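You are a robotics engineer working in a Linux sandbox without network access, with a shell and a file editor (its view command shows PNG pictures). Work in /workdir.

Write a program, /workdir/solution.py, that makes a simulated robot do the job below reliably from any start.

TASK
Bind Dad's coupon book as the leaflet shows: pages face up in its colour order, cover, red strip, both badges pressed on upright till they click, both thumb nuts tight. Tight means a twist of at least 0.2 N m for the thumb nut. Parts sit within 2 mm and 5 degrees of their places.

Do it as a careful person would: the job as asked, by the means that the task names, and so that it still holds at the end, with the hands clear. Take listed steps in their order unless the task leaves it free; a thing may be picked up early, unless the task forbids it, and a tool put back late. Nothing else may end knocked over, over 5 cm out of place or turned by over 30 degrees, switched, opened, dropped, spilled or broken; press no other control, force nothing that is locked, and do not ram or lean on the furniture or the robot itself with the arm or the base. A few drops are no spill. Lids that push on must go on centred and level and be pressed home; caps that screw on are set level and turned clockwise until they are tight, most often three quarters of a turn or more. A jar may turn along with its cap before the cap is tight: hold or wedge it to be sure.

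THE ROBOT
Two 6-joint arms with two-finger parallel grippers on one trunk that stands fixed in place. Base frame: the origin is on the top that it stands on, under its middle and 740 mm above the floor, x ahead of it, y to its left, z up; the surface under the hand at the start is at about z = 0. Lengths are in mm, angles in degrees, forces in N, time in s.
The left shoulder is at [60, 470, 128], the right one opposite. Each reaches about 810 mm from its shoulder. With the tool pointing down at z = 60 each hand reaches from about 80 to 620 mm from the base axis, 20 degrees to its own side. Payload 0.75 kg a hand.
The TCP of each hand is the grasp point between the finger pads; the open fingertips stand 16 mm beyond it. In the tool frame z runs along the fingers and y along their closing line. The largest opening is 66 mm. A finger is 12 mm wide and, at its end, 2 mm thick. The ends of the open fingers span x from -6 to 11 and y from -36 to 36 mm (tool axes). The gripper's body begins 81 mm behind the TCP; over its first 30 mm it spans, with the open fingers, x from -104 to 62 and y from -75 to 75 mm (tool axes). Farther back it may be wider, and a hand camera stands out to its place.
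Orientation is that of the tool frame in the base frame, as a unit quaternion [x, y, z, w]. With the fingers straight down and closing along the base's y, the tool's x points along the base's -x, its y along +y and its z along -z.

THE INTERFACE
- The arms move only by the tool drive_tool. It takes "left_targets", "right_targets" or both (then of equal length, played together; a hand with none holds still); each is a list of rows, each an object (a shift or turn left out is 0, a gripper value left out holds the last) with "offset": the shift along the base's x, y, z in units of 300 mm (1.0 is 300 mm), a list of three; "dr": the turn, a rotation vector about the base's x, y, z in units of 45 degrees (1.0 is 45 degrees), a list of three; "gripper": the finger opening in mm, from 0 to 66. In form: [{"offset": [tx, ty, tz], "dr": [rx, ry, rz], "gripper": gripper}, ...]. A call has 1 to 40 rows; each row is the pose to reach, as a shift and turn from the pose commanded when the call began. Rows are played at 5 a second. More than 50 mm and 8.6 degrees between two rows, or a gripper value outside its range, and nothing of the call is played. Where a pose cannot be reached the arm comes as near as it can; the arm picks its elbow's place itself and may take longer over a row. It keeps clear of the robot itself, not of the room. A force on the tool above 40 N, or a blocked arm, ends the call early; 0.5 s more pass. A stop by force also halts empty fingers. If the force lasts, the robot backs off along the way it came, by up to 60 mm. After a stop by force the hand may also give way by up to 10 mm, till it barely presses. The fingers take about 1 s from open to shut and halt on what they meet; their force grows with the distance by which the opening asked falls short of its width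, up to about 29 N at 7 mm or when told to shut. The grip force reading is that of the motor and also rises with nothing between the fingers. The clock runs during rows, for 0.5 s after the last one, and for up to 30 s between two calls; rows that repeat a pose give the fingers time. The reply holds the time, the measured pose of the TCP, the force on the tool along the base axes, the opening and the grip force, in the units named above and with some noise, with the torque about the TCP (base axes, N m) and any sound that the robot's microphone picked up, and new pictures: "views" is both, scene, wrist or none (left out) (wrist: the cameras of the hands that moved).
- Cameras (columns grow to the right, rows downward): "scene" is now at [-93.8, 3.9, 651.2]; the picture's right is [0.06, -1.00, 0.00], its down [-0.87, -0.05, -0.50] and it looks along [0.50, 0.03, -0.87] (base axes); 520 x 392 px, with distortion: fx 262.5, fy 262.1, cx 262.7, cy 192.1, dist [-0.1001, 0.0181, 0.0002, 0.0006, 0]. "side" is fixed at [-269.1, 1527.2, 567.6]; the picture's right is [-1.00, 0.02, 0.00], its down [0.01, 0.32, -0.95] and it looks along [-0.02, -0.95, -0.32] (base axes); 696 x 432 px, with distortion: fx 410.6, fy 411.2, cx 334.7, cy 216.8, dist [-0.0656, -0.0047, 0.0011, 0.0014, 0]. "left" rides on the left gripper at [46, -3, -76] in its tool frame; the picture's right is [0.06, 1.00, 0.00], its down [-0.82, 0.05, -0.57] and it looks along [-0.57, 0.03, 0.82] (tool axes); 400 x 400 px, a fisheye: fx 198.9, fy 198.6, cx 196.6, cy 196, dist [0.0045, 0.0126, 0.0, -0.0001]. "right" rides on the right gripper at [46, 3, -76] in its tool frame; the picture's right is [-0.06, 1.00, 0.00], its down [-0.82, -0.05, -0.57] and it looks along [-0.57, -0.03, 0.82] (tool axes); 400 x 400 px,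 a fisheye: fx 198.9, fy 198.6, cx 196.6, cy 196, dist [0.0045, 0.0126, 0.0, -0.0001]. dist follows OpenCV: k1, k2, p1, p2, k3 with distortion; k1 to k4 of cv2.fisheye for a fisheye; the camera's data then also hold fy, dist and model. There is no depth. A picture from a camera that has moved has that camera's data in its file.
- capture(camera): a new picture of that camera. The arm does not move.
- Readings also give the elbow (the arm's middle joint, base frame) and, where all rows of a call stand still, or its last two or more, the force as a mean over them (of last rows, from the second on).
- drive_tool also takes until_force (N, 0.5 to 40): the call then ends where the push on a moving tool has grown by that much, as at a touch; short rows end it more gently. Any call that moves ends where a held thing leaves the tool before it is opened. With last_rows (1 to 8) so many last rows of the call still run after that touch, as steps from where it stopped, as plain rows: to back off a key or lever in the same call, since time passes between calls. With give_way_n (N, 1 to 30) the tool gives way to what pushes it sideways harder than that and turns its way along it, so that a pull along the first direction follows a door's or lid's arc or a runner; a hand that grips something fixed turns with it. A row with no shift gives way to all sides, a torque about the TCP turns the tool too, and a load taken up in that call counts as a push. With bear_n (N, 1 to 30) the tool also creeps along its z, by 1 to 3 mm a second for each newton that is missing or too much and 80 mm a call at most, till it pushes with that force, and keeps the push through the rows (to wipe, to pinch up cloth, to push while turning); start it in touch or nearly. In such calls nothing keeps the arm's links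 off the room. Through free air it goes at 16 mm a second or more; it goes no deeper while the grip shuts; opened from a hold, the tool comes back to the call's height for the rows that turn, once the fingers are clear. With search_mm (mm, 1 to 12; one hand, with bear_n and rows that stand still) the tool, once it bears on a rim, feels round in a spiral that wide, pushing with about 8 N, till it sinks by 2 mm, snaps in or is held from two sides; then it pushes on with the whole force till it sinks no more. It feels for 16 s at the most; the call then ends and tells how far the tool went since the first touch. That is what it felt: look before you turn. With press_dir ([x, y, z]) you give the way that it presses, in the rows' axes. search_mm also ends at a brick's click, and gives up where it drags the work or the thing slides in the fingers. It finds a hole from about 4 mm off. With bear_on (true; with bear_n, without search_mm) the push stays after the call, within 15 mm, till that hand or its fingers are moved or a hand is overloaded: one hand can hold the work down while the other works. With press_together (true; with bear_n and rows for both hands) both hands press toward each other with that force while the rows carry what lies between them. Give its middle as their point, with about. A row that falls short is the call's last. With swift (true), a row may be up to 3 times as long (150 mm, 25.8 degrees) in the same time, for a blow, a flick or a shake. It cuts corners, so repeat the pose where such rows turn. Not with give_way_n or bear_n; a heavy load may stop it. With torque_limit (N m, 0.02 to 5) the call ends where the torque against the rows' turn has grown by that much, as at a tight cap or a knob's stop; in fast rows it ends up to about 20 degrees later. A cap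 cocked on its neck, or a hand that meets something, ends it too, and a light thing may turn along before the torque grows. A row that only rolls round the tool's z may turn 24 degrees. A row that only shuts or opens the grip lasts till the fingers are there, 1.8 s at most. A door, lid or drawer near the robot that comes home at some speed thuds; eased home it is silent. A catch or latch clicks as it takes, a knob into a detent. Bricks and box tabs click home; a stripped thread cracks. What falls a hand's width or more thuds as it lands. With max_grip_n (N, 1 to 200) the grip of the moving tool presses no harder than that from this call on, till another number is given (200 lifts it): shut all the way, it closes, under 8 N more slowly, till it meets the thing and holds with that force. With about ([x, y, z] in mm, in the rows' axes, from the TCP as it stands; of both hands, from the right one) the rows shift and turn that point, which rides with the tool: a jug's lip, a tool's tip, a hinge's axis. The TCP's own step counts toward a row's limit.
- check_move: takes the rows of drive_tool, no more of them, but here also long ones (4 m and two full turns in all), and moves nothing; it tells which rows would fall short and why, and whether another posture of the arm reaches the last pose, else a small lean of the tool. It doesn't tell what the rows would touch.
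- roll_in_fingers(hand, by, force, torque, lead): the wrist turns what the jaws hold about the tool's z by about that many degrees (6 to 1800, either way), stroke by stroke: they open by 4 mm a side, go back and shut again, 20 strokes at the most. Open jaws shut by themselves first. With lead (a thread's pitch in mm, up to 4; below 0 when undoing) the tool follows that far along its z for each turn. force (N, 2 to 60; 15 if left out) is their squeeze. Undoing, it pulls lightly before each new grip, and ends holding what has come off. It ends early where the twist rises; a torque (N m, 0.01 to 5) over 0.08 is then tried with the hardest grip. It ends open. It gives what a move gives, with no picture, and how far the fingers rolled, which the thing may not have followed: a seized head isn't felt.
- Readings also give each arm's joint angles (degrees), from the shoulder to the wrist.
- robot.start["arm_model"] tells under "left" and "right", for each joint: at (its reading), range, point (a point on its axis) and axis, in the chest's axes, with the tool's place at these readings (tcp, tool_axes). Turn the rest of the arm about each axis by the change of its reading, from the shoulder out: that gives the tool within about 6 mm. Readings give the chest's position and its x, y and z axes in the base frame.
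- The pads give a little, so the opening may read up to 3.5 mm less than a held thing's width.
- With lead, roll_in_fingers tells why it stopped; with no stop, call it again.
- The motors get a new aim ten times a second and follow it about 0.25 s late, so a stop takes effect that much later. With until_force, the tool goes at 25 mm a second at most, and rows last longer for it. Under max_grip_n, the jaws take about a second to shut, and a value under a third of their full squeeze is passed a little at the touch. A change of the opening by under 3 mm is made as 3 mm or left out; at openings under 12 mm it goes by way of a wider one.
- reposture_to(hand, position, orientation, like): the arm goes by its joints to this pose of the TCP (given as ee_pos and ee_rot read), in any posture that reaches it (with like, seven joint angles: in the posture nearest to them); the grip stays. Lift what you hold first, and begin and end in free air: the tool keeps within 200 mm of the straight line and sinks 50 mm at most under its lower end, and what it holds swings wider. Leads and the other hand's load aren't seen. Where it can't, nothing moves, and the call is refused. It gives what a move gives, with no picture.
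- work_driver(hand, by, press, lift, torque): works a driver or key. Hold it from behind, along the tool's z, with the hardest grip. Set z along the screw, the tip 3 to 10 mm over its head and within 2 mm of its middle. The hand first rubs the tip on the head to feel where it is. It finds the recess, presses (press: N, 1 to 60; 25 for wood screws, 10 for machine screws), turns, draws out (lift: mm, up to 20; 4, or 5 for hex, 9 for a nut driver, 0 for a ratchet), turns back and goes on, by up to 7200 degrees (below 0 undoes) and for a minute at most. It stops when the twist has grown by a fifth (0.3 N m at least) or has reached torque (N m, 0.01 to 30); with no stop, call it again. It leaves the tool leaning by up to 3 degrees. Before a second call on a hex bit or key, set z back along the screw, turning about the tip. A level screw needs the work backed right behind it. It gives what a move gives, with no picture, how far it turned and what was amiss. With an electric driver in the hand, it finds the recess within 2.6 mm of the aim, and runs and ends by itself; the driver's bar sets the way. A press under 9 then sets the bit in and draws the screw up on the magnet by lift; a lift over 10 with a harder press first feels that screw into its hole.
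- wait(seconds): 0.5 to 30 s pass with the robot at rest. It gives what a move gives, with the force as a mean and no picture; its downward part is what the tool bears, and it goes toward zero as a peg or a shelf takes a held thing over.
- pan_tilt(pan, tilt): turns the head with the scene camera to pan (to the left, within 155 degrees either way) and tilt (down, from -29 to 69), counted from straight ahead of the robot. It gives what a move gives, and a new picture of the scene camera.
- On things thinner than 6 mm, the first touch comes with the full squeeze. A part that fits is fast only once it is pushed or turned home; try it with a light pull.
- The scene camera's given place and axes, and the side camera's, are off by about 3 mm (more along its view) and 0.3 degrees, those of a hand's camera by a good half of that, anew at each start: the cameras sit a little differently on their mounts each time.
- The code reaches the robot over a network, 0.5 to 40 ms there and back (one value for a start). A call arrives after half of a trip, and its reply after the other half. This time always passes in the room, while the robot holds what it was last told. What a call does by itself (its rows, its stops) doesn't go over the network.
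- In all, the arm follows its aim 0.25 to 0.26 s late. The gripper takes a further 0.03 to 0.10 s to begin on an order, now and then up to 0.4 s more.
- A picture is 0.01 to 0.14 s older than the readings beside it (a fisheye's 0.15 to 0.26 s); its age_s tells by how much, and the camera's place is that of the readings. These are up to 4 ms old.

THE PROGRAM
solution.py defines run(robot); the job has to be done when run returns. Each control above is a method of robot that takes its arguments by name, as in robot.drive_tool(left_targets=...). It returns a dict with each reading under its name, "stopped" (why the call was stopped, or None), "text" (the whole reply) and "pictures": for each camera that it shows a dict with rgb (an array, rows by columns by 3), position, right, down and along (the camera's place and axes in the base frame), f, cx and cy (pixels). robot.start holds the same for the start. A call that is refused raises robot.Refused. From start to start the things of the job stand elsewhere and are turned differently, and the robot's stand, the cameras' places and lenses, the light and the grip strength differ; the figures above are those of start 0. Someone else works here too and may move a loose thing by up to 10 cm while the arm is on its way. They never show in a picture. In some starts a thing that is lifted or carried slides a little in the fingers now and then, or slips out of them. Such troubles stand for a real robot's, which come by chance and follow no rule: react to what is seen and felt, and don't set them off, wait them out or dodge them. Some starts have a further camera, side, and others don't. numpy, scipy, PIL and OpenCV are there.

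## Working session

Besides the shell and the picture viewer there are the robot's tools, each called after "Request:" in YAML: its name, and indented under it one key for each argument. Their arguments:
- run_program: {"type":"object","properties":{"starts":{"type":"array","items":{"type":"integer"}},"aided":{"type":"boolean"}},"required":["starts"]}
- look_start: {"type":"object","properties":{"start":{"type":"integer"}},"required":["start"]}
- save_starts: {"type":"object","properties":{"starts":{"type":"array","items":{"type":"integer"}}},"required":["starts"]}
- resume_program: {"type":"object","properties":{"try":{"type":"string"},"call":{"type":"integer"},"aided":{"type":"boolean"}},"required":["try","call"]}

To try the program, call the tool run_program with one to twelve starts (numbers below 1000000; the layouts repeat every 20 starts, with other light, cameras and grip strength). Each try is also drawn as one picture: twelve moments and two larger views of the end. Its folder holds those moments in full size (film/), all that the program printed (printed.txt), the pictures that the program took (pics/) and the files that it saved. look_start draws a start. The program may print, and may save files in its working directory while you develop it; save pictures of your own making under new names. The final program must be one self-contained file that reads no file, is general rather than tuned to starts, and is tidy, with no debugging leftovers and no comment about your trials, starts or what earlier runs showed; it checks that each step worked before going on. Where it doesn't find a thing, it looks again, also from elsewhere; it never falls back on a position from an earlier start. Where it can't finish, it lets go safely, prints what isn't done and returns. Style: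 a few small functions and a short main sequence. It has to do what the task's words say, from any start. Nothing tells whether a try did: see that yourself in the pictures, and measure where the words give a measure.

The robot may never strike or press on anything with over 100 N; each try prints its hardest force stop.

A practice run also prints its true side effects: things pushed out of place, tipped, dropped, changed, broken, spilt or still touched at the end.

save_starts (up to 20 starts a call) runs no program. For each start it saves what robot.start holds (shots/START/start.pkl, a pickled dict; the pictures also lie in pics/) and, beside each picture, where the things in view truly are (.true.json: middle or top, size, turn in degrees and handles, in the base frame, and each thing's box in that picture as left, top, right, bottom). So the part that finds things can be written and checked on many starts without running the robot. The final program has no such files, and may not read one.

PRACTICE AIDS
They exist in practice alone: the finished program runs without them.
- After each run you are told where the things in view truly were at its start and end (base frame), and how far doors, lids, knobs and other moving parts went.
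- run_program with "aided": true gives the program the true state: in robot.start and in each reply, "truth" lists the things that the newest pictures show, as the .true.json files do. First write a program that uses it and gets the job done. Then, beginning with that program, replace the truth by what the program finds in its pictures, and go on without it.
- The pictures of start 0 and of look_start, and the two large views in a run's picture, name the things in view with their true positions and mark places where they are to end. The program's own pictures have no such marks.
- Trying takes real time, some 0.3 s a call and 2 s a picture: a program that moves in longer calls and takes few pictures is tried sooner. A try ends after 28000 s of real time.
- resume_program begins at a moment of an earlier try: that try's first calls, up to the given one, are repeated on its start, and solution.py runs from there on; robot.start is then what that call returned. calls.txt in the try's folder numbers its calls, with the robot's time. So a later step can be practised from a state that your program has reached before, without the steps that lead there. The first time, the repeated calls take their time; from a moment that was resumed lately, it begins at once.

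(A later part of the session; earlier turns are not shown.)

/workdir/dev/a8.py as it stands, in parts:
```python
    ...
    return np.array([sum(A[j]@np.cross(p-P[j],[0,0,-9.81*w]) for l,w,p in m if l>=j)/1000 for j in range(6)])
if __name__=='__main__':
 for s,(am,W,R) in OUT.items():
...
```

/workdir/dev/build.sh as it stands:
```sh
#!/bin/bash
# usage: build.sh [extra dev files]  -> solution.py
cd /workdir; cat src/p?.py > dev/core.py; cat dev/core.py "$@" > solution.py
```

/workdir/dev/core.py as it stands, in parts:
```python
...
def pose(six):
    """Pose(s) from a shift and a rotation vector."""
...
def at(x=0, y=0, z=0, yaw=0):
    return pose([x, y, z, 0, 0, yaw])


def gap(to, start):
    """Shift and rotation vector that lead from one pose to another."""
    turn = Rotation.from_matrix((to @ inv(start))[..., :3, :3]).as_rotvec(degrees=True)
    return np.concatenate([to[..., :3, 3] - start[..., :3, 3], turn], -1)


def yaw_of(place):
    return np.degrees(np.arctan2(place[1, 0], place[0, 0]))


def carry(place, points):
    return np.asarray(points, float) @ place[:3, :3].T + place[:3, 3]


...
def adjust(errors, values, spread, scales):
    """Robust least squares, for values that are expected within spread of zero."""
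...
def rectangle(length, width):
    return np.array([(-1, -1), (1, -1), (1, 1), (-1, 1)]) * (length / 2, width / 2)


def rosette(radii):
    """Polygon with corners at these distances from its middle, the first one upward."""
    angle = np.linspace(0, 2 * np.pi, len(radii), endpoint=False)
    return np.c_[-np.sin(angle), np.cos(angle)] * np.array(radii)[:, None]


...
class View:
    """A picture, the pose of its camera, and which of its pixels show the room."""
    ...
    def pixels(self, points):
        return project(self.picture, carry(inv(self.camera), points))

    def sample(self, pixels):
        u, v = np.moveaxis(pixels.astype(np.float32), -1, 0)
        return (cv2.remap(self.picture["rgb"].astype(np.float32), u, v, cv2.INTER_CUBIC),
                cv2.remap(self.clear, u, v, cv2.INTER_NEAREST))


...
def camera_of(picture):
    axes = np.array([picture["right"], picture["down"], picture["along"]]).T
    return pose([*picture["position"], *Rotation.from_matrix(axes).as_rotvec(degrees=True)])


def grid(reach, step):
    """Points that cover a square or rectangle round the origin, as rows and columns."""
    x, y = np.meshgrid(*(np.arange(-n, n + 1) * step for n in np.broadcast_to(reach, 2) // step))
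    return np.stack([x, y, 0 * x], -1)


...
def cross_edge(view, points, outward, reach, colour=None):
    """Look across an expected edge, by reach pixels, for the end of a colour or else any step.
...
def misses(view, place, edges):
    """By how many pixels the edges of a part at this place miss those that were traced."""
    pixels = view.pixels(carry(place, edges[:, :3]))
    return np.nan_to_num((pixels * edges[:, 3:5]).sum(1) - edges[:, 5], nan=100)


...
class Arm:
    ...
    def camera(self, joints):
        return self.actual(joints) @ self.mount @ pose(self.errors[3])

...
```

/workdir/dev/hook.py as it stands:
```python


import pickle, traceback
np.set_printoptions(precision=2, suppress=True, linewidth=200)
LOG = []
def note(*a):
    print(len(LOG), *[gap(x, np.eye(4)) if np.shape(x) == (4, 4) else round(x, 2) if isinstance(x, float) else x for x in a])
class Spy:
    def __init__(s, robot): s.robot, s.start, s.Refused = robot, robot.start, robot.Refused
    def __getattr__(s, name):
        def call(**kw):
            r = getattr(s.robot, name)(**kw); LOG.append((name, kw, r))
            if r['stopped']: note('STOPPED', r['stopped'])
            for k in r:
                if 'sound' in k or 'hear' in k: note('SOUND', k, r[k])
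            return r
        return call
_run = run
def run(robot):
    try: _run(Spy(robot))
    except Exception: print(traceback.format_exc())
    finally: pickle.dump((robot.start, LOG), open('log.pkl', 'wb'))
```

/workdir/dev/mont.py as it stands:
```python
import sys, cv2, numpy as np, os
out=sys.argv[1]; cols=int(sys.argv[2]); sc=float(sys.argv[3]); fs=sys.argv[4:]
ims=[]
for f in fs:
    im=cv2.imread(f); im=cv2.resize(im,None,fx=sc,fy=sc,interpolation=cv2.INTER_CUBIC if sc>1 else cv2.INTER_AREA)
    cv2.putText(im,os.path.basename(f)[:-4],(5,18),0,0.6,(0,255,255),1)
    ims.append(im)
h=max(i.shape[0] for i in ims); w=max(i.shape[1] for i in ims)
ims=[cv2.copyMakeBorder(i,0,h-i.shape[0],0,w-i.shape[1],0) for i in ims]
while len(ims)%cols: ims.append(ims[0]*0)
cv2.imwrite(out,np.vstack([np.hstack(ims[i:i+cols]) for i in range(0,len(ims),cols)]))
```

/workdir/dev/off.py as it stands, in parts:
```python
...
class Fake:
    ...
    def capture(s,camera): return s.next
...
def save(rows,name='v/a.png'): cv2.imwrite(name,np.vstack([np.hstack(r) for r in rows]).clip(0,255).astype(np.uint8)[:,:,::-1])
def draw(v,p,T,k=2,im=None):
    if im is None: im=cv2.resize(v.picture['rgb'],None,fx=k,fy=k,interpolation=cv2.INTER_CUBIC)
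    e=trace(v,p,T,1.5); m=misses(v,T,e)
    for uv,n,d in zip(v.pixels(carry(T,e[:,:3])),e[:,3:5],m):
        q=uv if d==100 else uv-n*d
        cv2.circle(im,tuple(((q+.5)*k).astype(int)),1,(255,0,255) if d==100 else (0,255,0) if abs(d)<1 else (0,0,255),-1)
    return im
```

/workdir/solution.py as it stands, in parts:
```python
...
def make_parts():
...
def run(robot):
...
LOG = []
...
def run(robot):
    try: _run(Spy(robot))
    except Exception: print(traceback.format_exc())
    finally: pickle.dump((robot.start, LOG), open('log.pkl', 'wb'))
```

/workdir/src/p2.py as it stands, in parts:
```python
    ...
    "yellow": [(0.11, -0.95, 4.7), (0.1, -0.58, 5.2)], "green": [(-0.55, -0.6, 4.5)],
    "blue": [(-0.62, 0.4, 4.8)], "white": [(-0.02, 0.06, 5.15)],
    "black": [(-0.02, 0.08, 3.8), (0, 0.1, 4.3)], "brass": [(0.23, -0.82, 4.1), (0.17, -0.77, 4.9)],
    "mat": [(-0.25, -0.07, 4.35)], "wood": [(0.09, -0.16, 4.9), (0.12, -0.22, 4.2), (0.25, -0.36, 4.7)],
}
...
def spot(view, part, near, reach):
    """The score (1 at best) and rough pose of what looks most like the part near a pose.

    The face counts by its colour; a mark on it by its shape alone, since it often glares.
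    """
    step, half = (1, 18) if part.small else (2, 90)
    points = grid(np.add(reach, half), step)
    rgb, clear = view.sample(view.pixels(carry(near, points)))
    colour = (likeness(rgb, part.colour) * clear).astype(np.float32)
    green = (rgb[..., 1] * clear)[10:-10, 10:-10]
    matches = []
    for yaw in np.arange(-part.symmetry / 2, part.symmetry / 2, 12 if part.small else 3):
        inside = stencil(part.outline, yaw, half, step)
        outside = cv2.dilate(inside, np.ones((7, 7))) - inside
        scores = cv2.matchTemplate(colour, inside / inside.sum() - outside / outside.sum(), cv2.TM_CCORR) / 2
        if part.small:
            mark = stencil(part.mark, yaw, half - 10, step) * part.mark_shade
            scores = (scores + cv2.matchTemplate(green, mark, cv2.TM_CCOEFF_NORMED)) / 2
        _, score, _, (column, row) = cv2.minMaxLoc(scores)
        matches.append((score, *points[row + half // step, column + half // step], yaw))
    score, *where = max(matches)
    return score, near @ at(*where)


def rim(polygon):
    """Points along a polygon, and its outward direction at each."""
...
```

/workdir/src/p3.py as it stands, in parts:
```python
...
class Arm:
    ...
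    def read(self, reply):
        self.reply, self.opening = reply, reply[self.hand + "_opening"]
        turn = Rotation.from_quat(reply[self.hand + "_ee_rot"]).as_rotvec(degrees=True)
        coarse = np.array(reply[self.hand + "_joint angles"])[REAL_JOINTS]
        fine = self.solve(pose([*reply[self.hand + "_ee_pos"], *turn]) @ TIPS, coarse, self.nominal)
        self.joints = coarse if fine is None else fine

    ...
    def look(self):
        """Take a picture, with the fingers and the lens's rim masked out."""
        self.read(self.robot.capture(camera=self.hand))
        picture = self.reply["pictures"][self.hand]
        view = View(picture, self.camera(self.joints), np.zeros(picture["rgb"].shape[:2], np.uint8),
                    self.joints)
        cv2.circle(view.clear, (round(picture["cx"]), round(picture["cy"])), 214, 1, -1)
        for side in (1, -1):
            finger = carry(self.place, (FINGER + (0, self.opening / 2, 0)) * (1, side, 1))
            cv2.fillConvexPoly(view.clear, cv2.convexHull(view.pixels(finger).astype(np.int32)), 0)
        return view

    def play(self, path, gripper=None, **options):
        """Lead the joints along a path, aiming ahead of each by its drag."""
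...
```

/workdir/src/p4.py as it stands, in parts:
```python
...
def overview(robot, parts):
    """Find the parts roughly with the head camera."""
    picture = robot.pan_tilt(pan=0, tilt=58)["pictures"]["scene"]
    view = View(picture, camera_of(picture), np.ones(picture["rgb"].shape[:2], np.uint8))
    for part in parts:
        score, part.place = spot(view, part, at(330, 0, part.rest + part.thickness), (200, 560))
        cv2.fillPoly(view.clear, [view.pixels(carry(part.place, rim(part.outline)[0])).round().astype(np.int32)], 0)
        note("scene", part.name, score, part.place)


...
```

```bash
cd /workdir; python3 - <<'EOF'
import pickle
st,L=pickle.load(open('runs/007_start1/log.pkl','rb'))
for n,k,r in L: print(n,[len(v) for v in k.values() if isinstance(v,list)],r.get('left_ee_pos'),r.get('right_ee_pos'))
print(L[-1][2].keys(),L[-1][2]['text']); print(L[-2][2]['text'])
EOF
ls runs/007_start1/pics; python3 dev/mont.py v/a.png 2 1.5 runs/007_start1/pics/003_scene.png $(ls runs/004_start1/pics/*scene.png | tail -1)
```

```text
drive_tool [18] [299.1, 469.4, 234.7] [371.0, -189.9, 210.4]
drive_tool [18] [299.1, 469.4, 234.6] [296.1, -470.4, 233.7]
pan_tilt [] [299.0, 469.4, 234.6] [296.1, -470.4, 233.7]
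drive_tool [15] [369.7, 264.5, 202.5] [296.0, -470.4, 233.7]
capture [] None None
dict_keys(['stopped', 'text', 'taken', 'truth', 'pictures']) taken
clock: 17.4
left_ee_pos: [369.7, 264.5, 202.5]
left_ee_rot: [-0.002, 1.0, 0.006, -0.002]
left_ft_force: [-8.7, 5.6, -5.6]
left_mean force: [-8.65, 5.71, -5.02]
left_torque: [-0.23, -0.15, -0.02]
left_opening: 65.9
left_grasp_force: 0.1
left_joint angles: [33.8, 2.9, 0.0, 91.5, -0.4, 86.3, 34.1]
left_elbow: [121.9, 429.0, 425.0]
right_ee_pos: [296.0, -470.4, 233.7]
right_ee_rot: [-0.001, 1.0, 0.004, 0.001]
right_ft_force: [7.2, 0.3, 3.0]
right_mean force: [7.55, 0.19, 3.18]
right_torque: [-0.12, -0.07, -0.01]
right_opening: 65.9
right_grasp_force: 0.0
right_joint angles: [-0.6, -23.3, 0.0, 112.1, 0.5, 91.2, -0.7]
right_elbow: [-4.0, -468.9, 427.1]
left joints allow a turn about the tool's z of: [210.0, -140.0]
chest position: [0.1, -0.0, 128.0]
chest axes: [[1.0, 0.0, 0.0], [0.0, 1.0, 0.0], [0.0, 0.0, 1.0]]
head pan, tilt: [0.0, 58.0]
000_left.json
000_left.png
000_right.json
000_right.png
000_scene.json
000_scene.png
000_side.json
000_side.png
004_scene.json
004_scene.png
007_left.json
007_left.png[ WARN:0@0.011] global loadsave.cpp:275 findDecoder imread_('runs/007_start1/pics/003_scene.png'): can't open/read file: check file path/integrity
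Traceback (most recent call last):
  File "/workdir/dev/mont.py", line 5, in <module>
    im=cv2.imread(f); im=cv2.resize(im,None,fx=sc,fy=sc,interpolation=cv2.INTER_CUBIC if sc>1 else cv2.INTER_AREA)
                         ~~~~~~~~~~^^^^^^^^^^^^^^^^^^^^^^^^^^^^^^^^^^^^^^^^^^^^^^^^^^^^^^^^^^^^^^^^^^^^^^^^^^^^^^^
cv2.error: OpenCV(4.12.0) /io/opencv/modules/imgproc/src/resize.cpp:4208: error: (-215:Assertion failed) !ssize.empty() in function 'resize'
```

View /workdir/v/a.png

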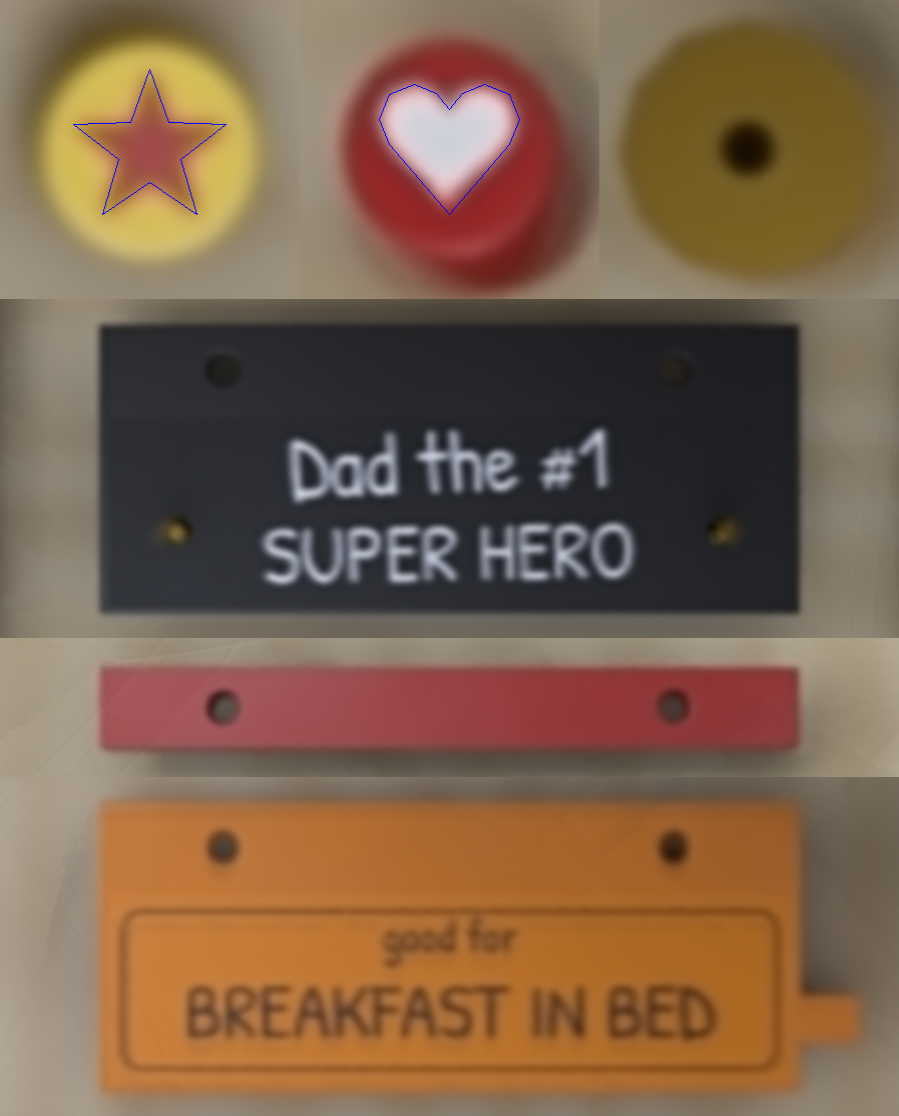

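```bash
cd /workdir; python3 dev/mont.py v/a.png 2 1.5 runs/007_start1/pics/004_scene.png $(ls runs/004_start1/pics/*scene.png | tail -1); cat > dev/t7.py <<'EOF'
from off import *
import json,glob
def tone(rgb):
    l=np.log(np.maximum(rgb,0)+10); return np.stack([l[...,0]-l[...,1],l[...,2]-l[...,1],l.mean(-1)],-1)
for s in range(20):
    st=pickle.load(open(f'shots/{s}/start.pkl','rb')); pic=st['pictures']['scene']; v=View(pic,camera_of(pic),np.ones((392,520),np.uint8))
    t=json.load(open(glob.glob(f'shots/{s}/pics/*scene.true.json')[0]))['things']
    o=[]
    for x in [x for x in t if x['name']=='coupon page']:
        o.append(np.median(tone(v.sample(v.pixels(carry(at(*x['centre'],x['yaw'])@at(0,18),grid((30,4),2))))[0]),(0,1)))
    print(s,st['head pan, tilt'],*o[1:3],o[-1],*[np.median(tone(v.sample(v.pixels(carry(at(*x['centre'],x['yaw']),grid(130,5))))[0]),(0,1)) for x in t if 'tray' in x['name']], [x['centre'] for x in t if 'leaflet' in x['name']])
EOF
python3 dev/t7.py
```

```text
0 [3.4, 60.3] [ 0.47 -0.76  4.51] [ 0.1  -0.9   4.72] [-0.03  0.06  5.24] [ 0.07 -0.13  4.62] [ 0.08 -0.15  4.6 ] [[621.0, 55.0, 133.0]]
1 [-7.1, 68.0] [ 0.44 -0.8   4.74] [ 0.09 -0.92  4.72] [-0.04  0.07  5.24] [ 0.06 -0.13  4.79] [ 0.07 -0.14  4.79] [[622.0, 20.0, 133.0]]
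2 [0.3, 58.2] [ 0.46 -0.71  4.69] [ 0.11 -0.79  4.76] [-0.01  0.06  5.25] [ 0.08 -0.14  4.7 ] [ 0.08 -0.13  4.78] [[622.0, 1.0, 133.0]]
3 [0.4, 53.4] [ 0.55 -0.79  4.41] [ 0.18 -1.    4.54] [0.03 0.03 5.07] [ 0.14 -0.18  4.48] [ 0.13 -0.16  4.51] [[620.0, 4.0, 133.0]]
4 [4.8, 52.9] [ 0.47 -0.74  4.64] [ 0.09 -0.97  4.79] [-0.03  0.08  5.19] [ 0.07 -0.12  4.77] [ 0.09 -0.15  4.64] [[615.0, 20.0, 133.0]]
5 [-1.6, 63.5] [ 0.48 -0.79  4.51] [ 0.13 -0.89  4.67] [0.   0.05 5.27] [ 0.1  -0.15  4.69] [ 0.1  -0.16  4.57] [[620.0, -69.0, 133.0]]
6 [5.2, 50.6] [ 0.48 -0.83  4.74] [ 0.12 -0.99  4.81] [-0.    0.02  5.37] [ 0.1  -0.18  4.85] [ 0.11 -0.19  4.83] [[623.0, 54.0, 133.0]]
7 [-3.0, 51.8] [ 0.45 -0.75  4.63] [ 0.09 -0.92  4.7 ] [-0.05  0.08  5.22] [ 0.05 -0.12  4.68] [ 0.06 -0.13  4.68] [[619.0, -105.0, 133.0]]
8 [4.1, 48.4] [ 0.45 -0.72  4.68] [ 0.11 -0.64  4.61] [-0.02  0.07  5.14] [ 0.08 -0.13  4.7 ] [ 0.07 -0.12  4.65] [[615.0, 20.0, 133.0]]
9 [4.5, 60.8] [ 0.51 -0.75  4.59] [ 0.15 -0.91  4.83] [0.02 0.07 5.29] [ 0.11 -0.11  4.7 ] [ 0.12 -0.13  4.7 ] [[615.0, 20.0, 133.0]]
10 [10.8, 62.9] [ 0.49 -0.78  4.56] [ 0.12 -0.99  4.61] [-0.    0.04  5.05] [ 0.11 -0.18  4.55] [ 0.1  -0.16  4.64] [[615.0, 70.0, 133.0]]
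11 [5.7, 48.1] [ 0.45 -0.72  4.34] [ 0.08 -0.91  4.46] [-0.06  0.07  5.  ] [ 0.05 -0.15  4.39] [ 0.05 -0.13  4.48] [[621.0, 4.0, 133.0]]
12 [3.1, 58.9] [ 0.47 -0.8   4.55] [ 0.11 -0.69  4.72] [0.   0.01 5.25] [ 0.07 -0.15  4.69] [ 0.07 -0.15  4.71] [[618.0, 28.0, 133.0]]
13 [-0.5, 60.1] [ 0.45 -0.76  4.67] [ 0.09 -0.92  4.78] [-0.04  0.06  5.31] [ 0.06 -0.14  4.79] [ 0.06 -0.15  4.72] [[618.0, 34.0, 133.0]]
14 [0.3, 49.0] [ 0.48 -0.77  4.59] [ 0.12 -0.75  4.77] [ 0.01 -0.01  5.09] [ 0.11 -0.2   4.61] [ 0.1  -0.18  4.63] [[615.0, 20.0, 133.0]]
15 [-12.2, 60.7] [ 0.48 -0.8   4.43] [ 0.13 -0.94  4.48] [-0.03  0.06  5.05] [ 0.08 -0.15  4.54] [ 0.08 -0.14  4.57] [[615.0, -80.0, 133.0]]
16 [4.6, 52.2] [ 0.49 -0.82  4.57] [ 0.13 -0.93  4.68] [0.   0.05 5.33] [ 0.1  -0.15  4.73] [ 0.1  -0.16  4.71] [[615.0, 20.0, 133.0]]
17 [0.1, 53.0] [ 0.44 -0.76  4.54] [ 0.08 -0.89  4.59] [-0.06  0.08  5.08] [ 0.05 -0.14  4.57] [ 0.04 -0.12  4.54] []
18 [6.7, 60.7] [ 0.46 -0.83  4.44] [ 0.09 -0.92  4.66] [-0.04  0.03  5.13] [ 0.06 -0.16  4.66] [ 0.07 -0.19  4.52] [[619.0, 77.0, 133.0]]
19 [0.2, 54.6] [ 0.54 -0.85  4.53] [ 0.18 -1.    4.64] [0.03 0.02 5.32] [ 0.14 -0.19  4.69] [ 0.13 -0.18  4.7 ] [[622.0, 17.0, 133.0]]
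```

View /workdir/v/a.png

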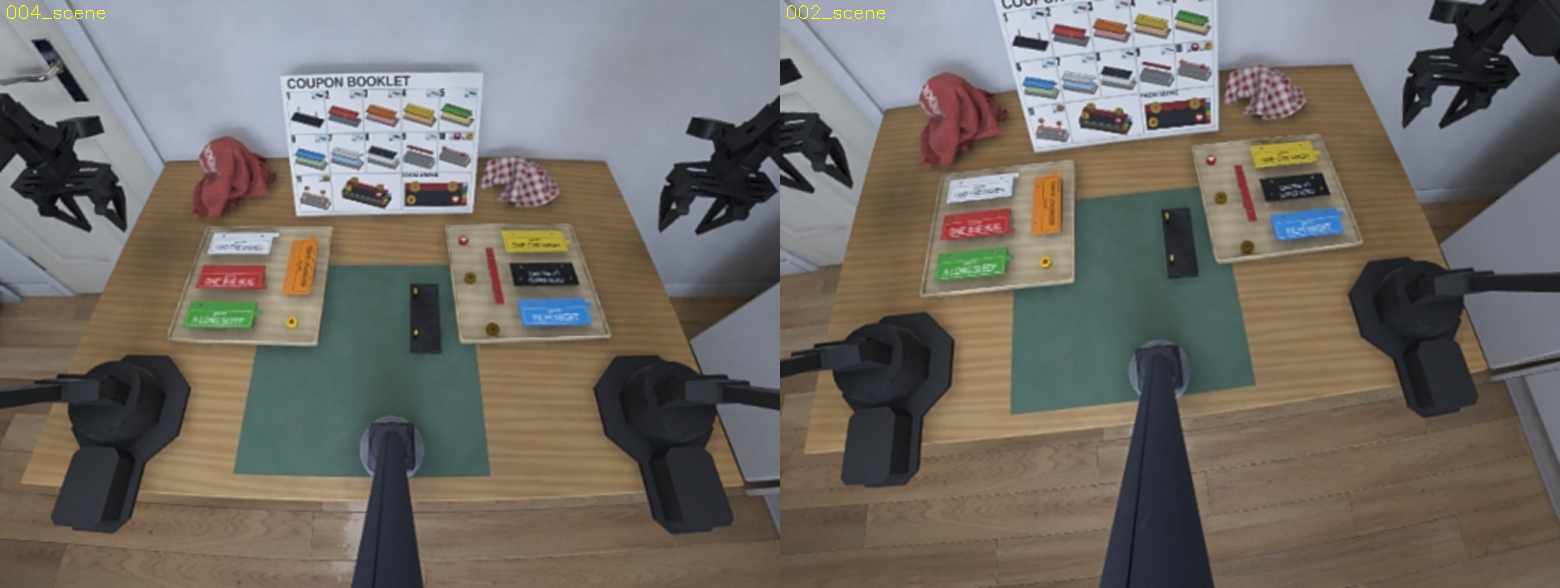

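```bash
cd /workdir; python3 - <<'EOF'
s=open('src/p2.py').read()
s=s.replace('"white": [(-0.02, 0.06, 5.15)]','"white": [(-0.02, 0.06, 5.25), (-0.02, 0.06, 4.9)]').replace('(0.09, -0.16, 4.9)','(0.08, -0.14, 4.9)')
s=s.replace("    green = (rgb[..., 1] * clear)[10:-10, 10:-10]\n","    green, inner = rgb[10:-10, 10:-10, 1], slice(half // step, -half // step)\n")
s=s.replace("cv2.minMaxLoc(scores)","cv2.minMaxLoc(scores * clear[inner, inner])").replace("points[row + half // step, column + half // step]","points[inner, inner][row, column]")
open('src/p2.py','w').write(s)
s=open('src/p3.py').read().replace("self.read(self.robot.capture(camera=self.hand))",'self.play([self.joints], views="wrist")')
open('src/p3.py','w').write(s)
s=open('src/p4.py').read().replace("at(330, 0, part.rest + part.thickness), (200, 560)","at(310, 0, part.rest + part.thickness), (180, 560)").replace("carry(part.place, rim(part.outline)[0])","carry(part.place, rim(rectangle(*part.size + 16))[0])").replace("tilt=58","tilt=62")
open('src/p4.py','w').write(s)
EOF
dev/build.sh dev/x1.py dev/hook.py
```

```text
(no output)
```

Request:
run_program:
  starts: [1]
  aided: true

```text
start 1: the program ran to its end; ended at 376 s after 157 calls; force stops 0; side effects: none; picture: runs/008_start1/film.png
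truly, at the start (base frame, mm): book back board middle [250.0, -65.0, 23.0], turned -1.0 degrees; coupon page middle [336.0, 332.0, 20.0], turned -91.0 degrees; coupon page middle [369.0, 193.0, 20.0], turned -1.0 degrees; coupon page middle [433.0, -323.0, 20.0], turned -89.0 degrees; coupon page middle [246.0, 333.0, 20.0], turned -91.0 degrees; coupon page middle [253.0, -327.0, 20.0], turned -89.0 degrees; coupon page middle [425.0, 331.0, 20.0], turned -91.0 degrees; book front board middle [342.0, -319.0, 22.0], turned -89.0 degrees; spine strip middle [340.0, -212.0, 21.0], turned 1.0 degrees; star badge middle [233.0, 195.0, 11.0], turned -91.0 degrees; thumb nut middle [216.0, -192.0, 13.0], turned -51.0 degrees; heart badge middle [439.0, -159.0, 11.0], turned -89.0 degrees; thumb nut middle [334.0, -161.0, 13.0], turned -89.0 degrees; cover tray middle [341.0, -274.0, 9.0], turned -89.0 degrees; page tray middle [335.0, 288.0, 9.0], turned -91.0 degrees; coupon book leaflet middle [622.0, 20.0, 133.0], turned -89.0 degrees
truly, at the end (base frame, mm): book back board middle [238.0, -21.0, 23.0], turned 180.0 degrees; coupon page middle [237.0, -22.0, 10.0], turned 180.0 degrees; coupon page middle [243.0, -9.0, 13.0], turned 179.0 degrees; coupon page middle [259.0, -13.0, 43.0], turned -178.0 degrees; coupon page middle [246.0, 333.0, 20.0], turned -91.0 degrees; coupon page middle [253.0, -327.0, 20.0], turned -89.0 degrees; coupon page middle [426.0, 331.0, 20.0], turned -91.0 degrees; book front board middle [342.0, -319.0, 22.0], turned -89.0 degrees; spine strip middle [340.0, -212.0, 21.0], turned 1.0 degrees; star badge middle [234.0, 195.0, 11.0], turned -91.0 degrees; thumb nut middle [216.0, -192.0, 13.0], turned -51.0 degrees; heart badge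 middle [439.0, -159.0, 11.0], turned -89.0 degrees; thumb nut middle [334.0, -161.0, 13.0], turned -89.0 degrees; cover tray middle [341.0, -274.0, 9.0], turned -89.0 degrees; page tray middle [335.0, 288.0, 9.0], turned -91.0 degrees; coupon book leaflet middle [622.0, 20.0, 133.0], turned -89.0 degrees
 [ 247.14  -12.46    8.35    0.12    0.1  -177.45] [  2.39 -10.62  -4.65   0.06  -0.08   1.15]
122  see orange page 0.65 0.72 [ 260.39  -10.      5.46    0.09    0.   -178.27] [13.24  2.44 -7.54  0.   -0.06 -0.82]
122 ===== yellow page 297.4
124  see yellow page 0.83 0.99 [ 431.51 -311.39   22.4     0.04   -0.01  -88.24] [ 1.51  0.61  1.4   0.02 -0.03 -1.24]
124  facing 108.9035 7.5156865
126  see yellow page 0.9 0.98 [ 431.53 -311.18   22.66   -0.09   -0.16  -88.22] [ 0.02  0.21  0.26 -0.17 -0.02  0.02]
129    settle [ 0.64 -1.87 -1.24 -0.33  0.37  0.22]
130    settle [-0.68 -0.6  -1.03  0.09 -0.34  0.13]
131  before grip [  2.52   0.38   5.91  -0.17  -0.16 179.93]
132  gripped 57.2 15.5
133  see yellow page 0.73 0.97 [ 431.83 -311.07   22.94   -0.07   -0.35  -88.12] [ 0.39  0.02  0.69 -0.03 -0.05  0.1 ]
133   held [   2.52   -0.01    6.6     0.13    0.09 -179.97]
135  see yellow page 0.77 0.96 [ 432.8  -310.22   53.15    0.24    0.17  -88.16] [ 0.22 -0.25 -0.37  0.4   0.21  0.13]
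135   held [   2.27   -0.22    6.23    0.77    0.4  -179.84]
137  see orange page 0.41 0.73 [ 249.82   -6.43    5.1     0.08   -0.02 -177.97] [-10.57   3.57  -0.36  -0.02   0.01   0.31]
139  see yellow page 0.77 0.97 [ 260.68  -12.91   55.94    0.03   -0.98 -178.73] [ 0.07  0.11  0.31 -0.17  0.32 -0.18]
139   held [  2.34  -0.12   6.54  -0.27  -0.14 179.98]
141    settle [ 5.58 -2.83 -3.57 -0.73 -0.2   0.48]
142    settle [ 1.39 -0.2  -1.78 -0.16 -0.05 -0.33]
143    settle [-1.52 -0.31 -0.8  -0.17  0.29 -0.1 ]
144    settle [ 4.1  -2.11 -0.57 -0.26 -0.4   0.37]
145    settle [-2.6   0.23 -0.51  0.06  0.19 -0.1 ]
146    settle [ 1.42  2.44 -0.26  0.31 -0.26 -0.09]
147    settle [-2.64 -1.99  5.1  -0.18  0.53 -0.43]
148    settle [-2.54  4.65  4.02  0.77 -0.36  0.26]
149    settle [-2.1   0.55  1.2   0.06  0.08 -0.09]
150    settle [ 0.75  0.65  1.03 -0.04 -0.05  0.02]
151  see yellow page 0.52 0.72 [ 258.89  -12.64   49.79    0.41   -1.89 -179.01] [-0.71 -1.97  4.35 -1.26 -0.27 -0.73]
151   held [  1.56  -2.07  10.88  -0.63   1.84 179.24]
152  down [ 0.47 -0.15  0.74 -0.09  0.01 -0.01]
153 STOPPED stopped in row 1 (right hand): the held thing left the tool; the commanded pose is now the measured one
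153  see yellow page 0.0 0.0 [270.32  -0.46  26.64  -0.11  -0.2  -91.28] [ 9.7  10.3  -0.03 -0.08  0.3  87.  ]
153   held [ 11.69   7.8   10.75  -0.58  -1.26 -93.74]
157  see yellow page 0.11 0.23 [289.29 -16.35  15.13   0.     0.03 165.05] [ 28.89  -6.35  -0.87  -0.02   0.   -16.67]
```

```bash
cd /workdir; sed -n '14,/===== yellow/p' runs/008_start1/printed.txt | tr -s ' '
```

```text
17 cal left 24 1459 0.93 [-2.26 -0.52 4.85 -0.14 -0.01 0.16 -1.16 0.14 0.44 0.38 -1.02 -2.6 -0.02 -0.12 0.01 -0.03 0.21 -0. -1.61 -0.01 -1.87 -0.25 -0.01 0.05]
32 cal right 28 1642 0.95 [-1.18 1.62 -2.56 -0.17 -0.58 -0.05 0.37 0.14 -0.14 0.85 -0.77 1.9 0.04 -0.01 -0.15 0.03 -0.01 0.01 0.36 -1.19 -2.52 -0.29 0.08 0.04]
35 see back board 0.69 0.88 [247.67 -60.79 7.16 0. -0.2 -0.71] [-2.33 -0.79 0.16 0. -0.2 -0.71]
35 facing 1.63 0.0
37 see back board 0.66 0.89 [247.67 -61.18 6.56 -0.03 -0.34 -0.54] [ 0. -0.39 -0.6 -0.03 -0.14 0.17]
40 settle [-1.84 -0.07 1.66 0.23 0. -0.06]
41 settle [-0.26 0.52 0.97 0.12 0.11 -0.06]
42 before grip [ 0.33 0.81 3.47 0.36 -0.74 179.97]
43 gripped 57.2 22.7
44 see back board 0.47 0.58 [247.15 -61.33 2.77 -0.32 -4.77 -0.06] [-0.51 -0.16 -3.59 -0.32 -4.54 0.59]
44 held [ 0.83 1. -0.12 -7.47 1.16 -179.26]
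46 see back board 0.59 0.81 [247.94 -58.64 34.67 -0.27 -2.12 -1.34] [-0.23 1.07 2.94 0.2 2.73 -0.89]
46 held [ 1.08 -0.08 2.82 3.19 -0.96 179.66]
49 see back board 0.72 0.92 [ 229.16 5.51 7.43 0.03 -0.68 -179.64] [ 0.63 0.09 1.59 -0.18 -0.22 0.04]
49 held [ 1.76 -0.03 4.39 2.84 -0.67 179.71]
53 see back board 0.65 0.92 [ 228.4 5.36 6.94 0.24 0.02 -179.42] [-0.6 0.36 -0.06 0.01 -0.15 0.58]
56 see back board 0.71 0.94 [ 240.08 4.74 8.08 0.1 -0.01 -178.65] [11.66 -0.62 1.08 -0. -0.07 0.77]
56 ===== red page 153.0
58 see red page 0.83 0.98 [336.67 343.24 20.83 -0.02 -0.03 90.32] [ 2.67 -0.76 -0.17 0.01 -0.03 3.32]
58 facing 23.90375 136.89258
60 see red page 0.84 0.98 [336.53 343.3 21.18 0.1 -0. -89.54] [-0.14 0.06 0.35 0.05 -0.03 0.14]
63 settle [-1.4 -2.24 -0.48 0.11 -0.05 -0.26]
64 settle [0.07 0.43 0.5 0.26 0.28 0.06]
65 before grip [ -0.23 0.11 6.36 -0.25 0.06 -179.95]
66 gripped 57.2 15.7
67 see red page 0.74 0.98 [336.59 343.51 21.12 0.07 0.08 -89.64] [ 0.18 0.1 0.15 -0.05 -0.01 -0.1 ]
67 held [ -0.13 -0.07 6.51 0.33 -0.04 179.95]
69 see red page 0.75 0.98 [337.36 342.76 52.63 0.33 -0.35 -89.52] [-0.06 -0.02 -0.09 -0.02 -0.05 -0. ]
69 held [ -0.15 -0.01 6.42 0.35 0.03 179.95]
71 see back board 0.74 0.98 [ 239.36 4.79 8.06 0.1 -0. -178.97] [-0.72 0.05 -0.01 0. 0. -0.32]
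73 see red page 0.75 0.97 [ 246.32 7.46 63.39 0.57 0.53 -178.69] [-0.02 0.03 0.28 -0.16 0.22 0.04]
73 held [ -0.16 0.02 6.7 0.71 0.27 179.99]
75 settle [-0.37 -0.51 0.16 0.15 -0.48 -0.21]
76 settle [-0.11 0.7 -1.04 0.13 -0.02 0.14]
77 settle [-0.72 0.81 -0.23 -0.12 0.42 0.03]
78 settle [ 1.5 -1.23 0.28 -0.09 -0.26 0.02]
79 settle [-1.09 -0.13 0.87 0.13 -0.02 -0.09]
80 settle [ 1.11 0.42 0.47 -0.22 -0.04 0.26]
81 settle [-0.9 0.48 0.47 -0.21 -0.04 -0.2 ]
82 settle [ 1.06 -0.48 -2.63 0.46 0.22 0.03]
83 settle [ 0.12 0.77 -0.64 0.02 -0.15 -0.2 ]
84 see red page 0.74 0.98 [ 246.01 4.12 55.72 -0.17 -0.11 -178.46] [ 0.09 0.01 -0. -0.05 0.03 -0.02]
84 held [ -0.07 0.03 6.7 0.76 0.34 179.97]
85 down [-0.38 0.58 -0.3 0.29 -0.05 -0.58]
86 see red page 0.6 0.85 [ 245.23 4.47 18.69 -0.01 -2.57 -179.21] [-0.41 -0.96 2.79 -1.92 0.11 0.01]
86 held [ -0.46 -0.9 9.5 0.98 3.36 179.96]
90 see red page 0.65 0.81 [ 244.71 -1.84 13.77 0.29 -0.02 -178.6 ] [-1.37 -6.72 3.77 -0.01 -0.19 0.05]
90 ===== orange page 221.9
92 see orange page 0.76 0.99 [367.16 198.99 20.78 -0. 0.04 0.57] [ 3.16 2.99 -0.22 -0. 0.04 0.57]
92 facing 78.57022 22.958555
94 see orange page 0.53 0.63 [379.51 199.28 20.22 0.03 -0.13 -0.1 ] [12.35 0.29 -0.56 0.03 -0.17 -0.67]
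97 settle [-0.67 0.89 1.04 0.14 0.14 0.21]
98 before grip [ -0.71 1.58 3.63 -0.37 -0.11 179.63]
99 gripped 57.2 15.9
100 see orange page 0.27 0.34 [378.61 202.52 14.19 0.38 -10.27 -2.26] [ 0.05 3.45 -4.83 0.33 -10.36 -2.05]
100 held [ -0.76 -1.86 -1.2 15.69 0.42 176.9 ]
102 see orange page 0.3 0.38 [374.9 205.24 31.37 1.12 -21.89 -6.57] [ -5.42 4.33 -12.37 0.67 -11.87 -4.26]
102 held [ 4.63 -6.14 -13.61 33.16 1.21 170.2 ]
104 see red page 0.46 0.89 [ 245.04 -10.63 14.04 0.28 -0.05 -178.66] [ 0.33 -8.79 0.26 -0.02 0.01 -0.05]
106 see orange page 0.43 0.56 [ 233.27 4.71 78.93 17.79 0.24 -173.25] [-11.31 3.86 11.05 -0.03 -10.9 5.08]
106 held [ -0.94 -0.93 0.77 17.39 0.84 177.7 ]
108 settle [-0.16 -1.59 0.12 -0.46 0.01 -0.14]
109 settle [ 1.43 -0.7 0.81 0.11 0.04 -0.09]
110 settle [-0.31 1.18 -1. 0.1 -0.07 0.14]
111 settle [ 0.12 -0.71 0.91 -0.26 0.02 0.22]
112 settle [-0.61 0.26 0.7 0.11 0.04 -0.09]
113 see orange page 0.53 0.96 [ 256.86 -0.52 61.59 8.07 -0.02 -176.88] [11.68 1.58 4.52 0.18 -4.99 1.46]
113 held [ 11.47 0.06 2.87 -9.7 -0.63 -179.72]
114 STOPPED stopped in row 12 (left hand): the held thing left the tool; the commanded pose is now the measured one
114 down [ 3.1 3.34 6.39 0.12 -0.46 0.6 ]
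115 see orange page 0.36 0.21 [252.95 -5.6 22.94 -1.1 -0.38 175.26] [ 4.79 -7.31 -0.59 0.18 0.05 -6.62]
115 held [ 15.92 -7.4 1.8 9.37 1.01 173.14]
119 see orange page 0.72 0.72 [ 247.14 -12.46 8.35 0.12 0.1 -177.45] [ 2.39 -10.62 -4.65 0.06 -0.08 1.15]
122 see orange page 0.65 0.72 [ 260.39 -10. 5.46 0.09 0. -178.27] [13.24 2.44 -7.54 0. -0.06 -0.82]
122 ===== yellow page 297.4
```

View /workdir/runs/008_start1/film.png

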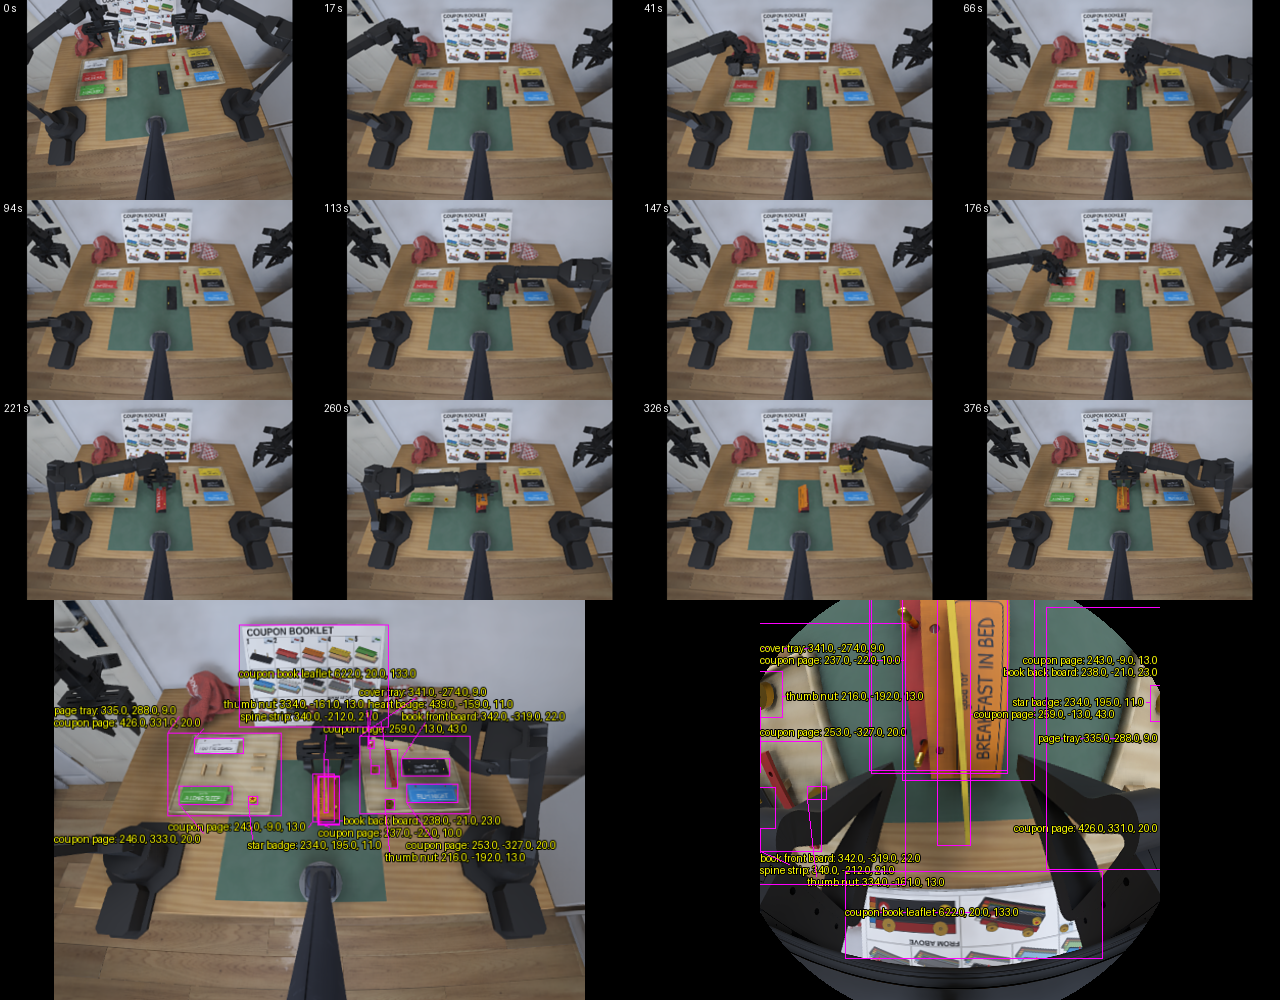

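```bash
cd /workdir; cat > dev/replay.py <<'EOF'
# replay.py RUN : runs solution.py on logged replies, stores every refine call
import sys,pickle,io,contextlib,copy,os
src=open('solution.py').read().replace("pickle.dump((robot.start, LOG), open('log.pkl', 'wb'))","pass")
st,L=pickle.load(open(f'runs/{sys.argv[1]}/log.pkl','rb')); os.chdir('/tmp')
exec(src)
class R:
    start=st; Refused=KeyError
    def __getattr__(s,n): return lambda **k: L[len(LOG)][2]
M=[]; _ref=refine
def refine(v,p,g,sp):
    o=_ref(v,p,g,sp); M.append((len(LOG),dict(vars(v)),p.name,g,sp,o)); return o
with contextlib.redirect_stdout(io.StringIO()): run(R())
pickle.dump(M,open(f'/workdir/dev/meas.pkl','wb'))
EOF
cat > dev/show.py <<'EOF'
from off import *
import sys,os
def load(r):
    f=f'runs/{r}/meas.pkl'; return pickle.load(open(f if os.path.exists(f) else 'dev/meas.pkl','rb'))
b,l,g,n=make_parts(); PP={p.name:p for p in [b]+l+g+n}
if __name__=='__main__':
    M=load(sys.argv[1]); ims=[]; k=float(os.environ.get('K',1.3))
    for i in map(int,sys.argv[2:]):
        im=None
        for m in M:
            if m[0]==i and m[2] in PP: im=draw(View(**m[1]),PP[m[2]],m[5][1],k,im)
        im=im[:int(310*k)].copy(); cv2.putText(im,str(i),(5,20),0,.7,(255,255,0)); ims.append(im)
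    c=min(len(ims),int(4/k)); ims+=[ims[0]*0]*(-len(ims)%c)
    save([ims[i:i+c] for i in range(0,len(ims),c)])
EOF
python3 dev/replay.py 008_start1; python3 dev/show.py x 37 44 56 71 84 86 90 94 104
```

```text
(no output)
```

View /workdir/v/a.png

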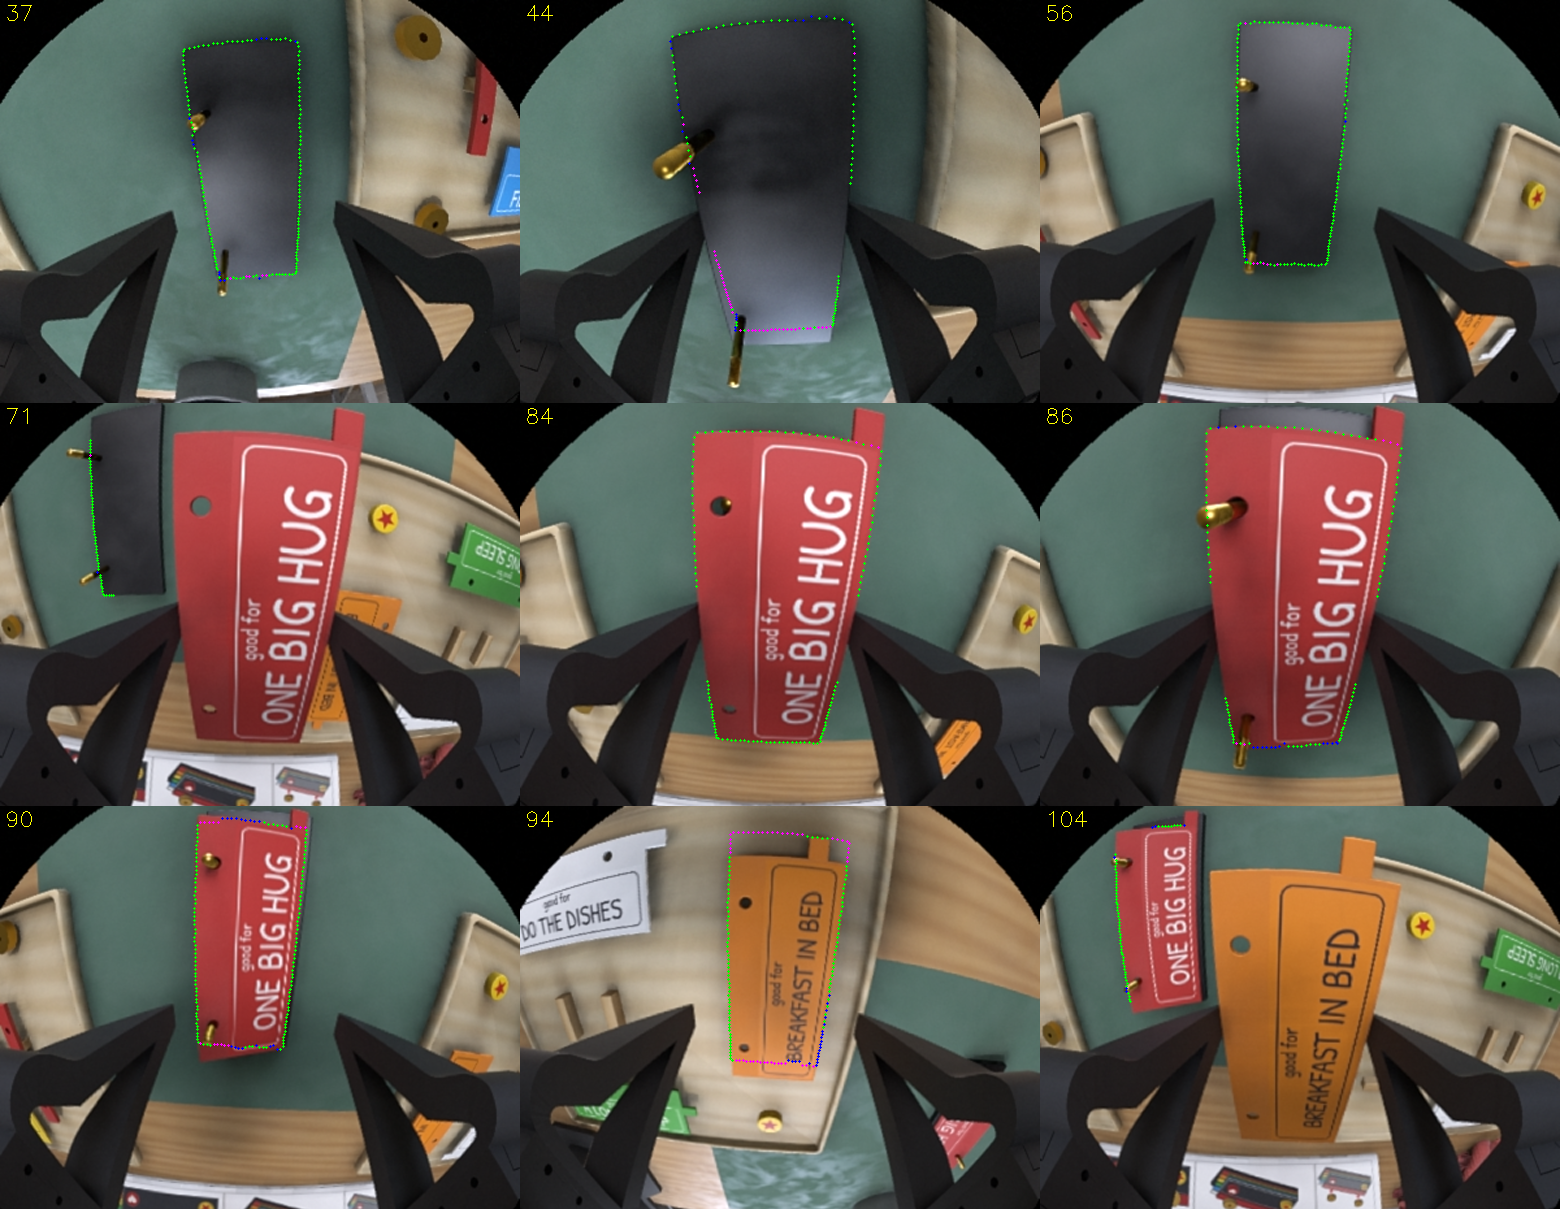

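```bash
cd /workdir; cat > dev/t8.py <<'EOF'
from show import *
M={m[0]:m for m in load('x')}
rows=[]
for i,j,xs in((44,37,(-51,39)),(49,53,(-51,39)),(86,56,(-51,39)),(71,56,(-51,39))):
    v=View(**M[i][1]); B=M[j][5][1]; B=at(*B[:2,3],0,yaw_of(B))
    for x in xs:
        p=carry(B,[x,20,0]); d=p-v.camera[:3,3]; a=np.degrees(np.arctan2(d[1],d[0]))
        T=at(*p[:2],28,a-90)@pose([0,0,0,90,0,0]); G=grid((6,24),1/16)[::-1]
        im=(255*(v.sample(v.pixels(carry(T,G)))[0].clip(0,255)/255)**.7).copy()
        for u in(-3,-2.5,2.5,3): im[::8,int(96+u*16)]=(0,255,255)
        for z in (47,33,7): im[int(384-(z-28)*16),::4]=(255,255,255)
        rows.append(im)
save([rows])
v=View(**M[90][1]); print(*[(lambda o:(o[0],gap(o[1],M[56][5][1])))(refine(v,PP['red page'],M[90][3]@pose([0,0,3,5,0,0]),np.array([5,5,5,10,5,5.])))])
v=View(**M[73][1]); T=M[73][5][1]; P,N=rim(rosette([3.5]*24)); P=P+[45,20,0]
l,_=cross_edge(v,carry(T,P),N@T[:3,:3].T,3); x=adjust(lambda x:misses(v,T,np.c_[P+N*x[2]+[x[0],x[1],0],l]),np.zeros(3),[3]*3,[2,1,1]); print('hole',x)
EOF
python3 dev/t8.py
```

```text
(np.float64(0.8271604938271605), array([ 4.2 , -6.94,  7.13,  3.83, -1.13,  0.12]))
hole [ 0.25  0.   -0.18]
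```

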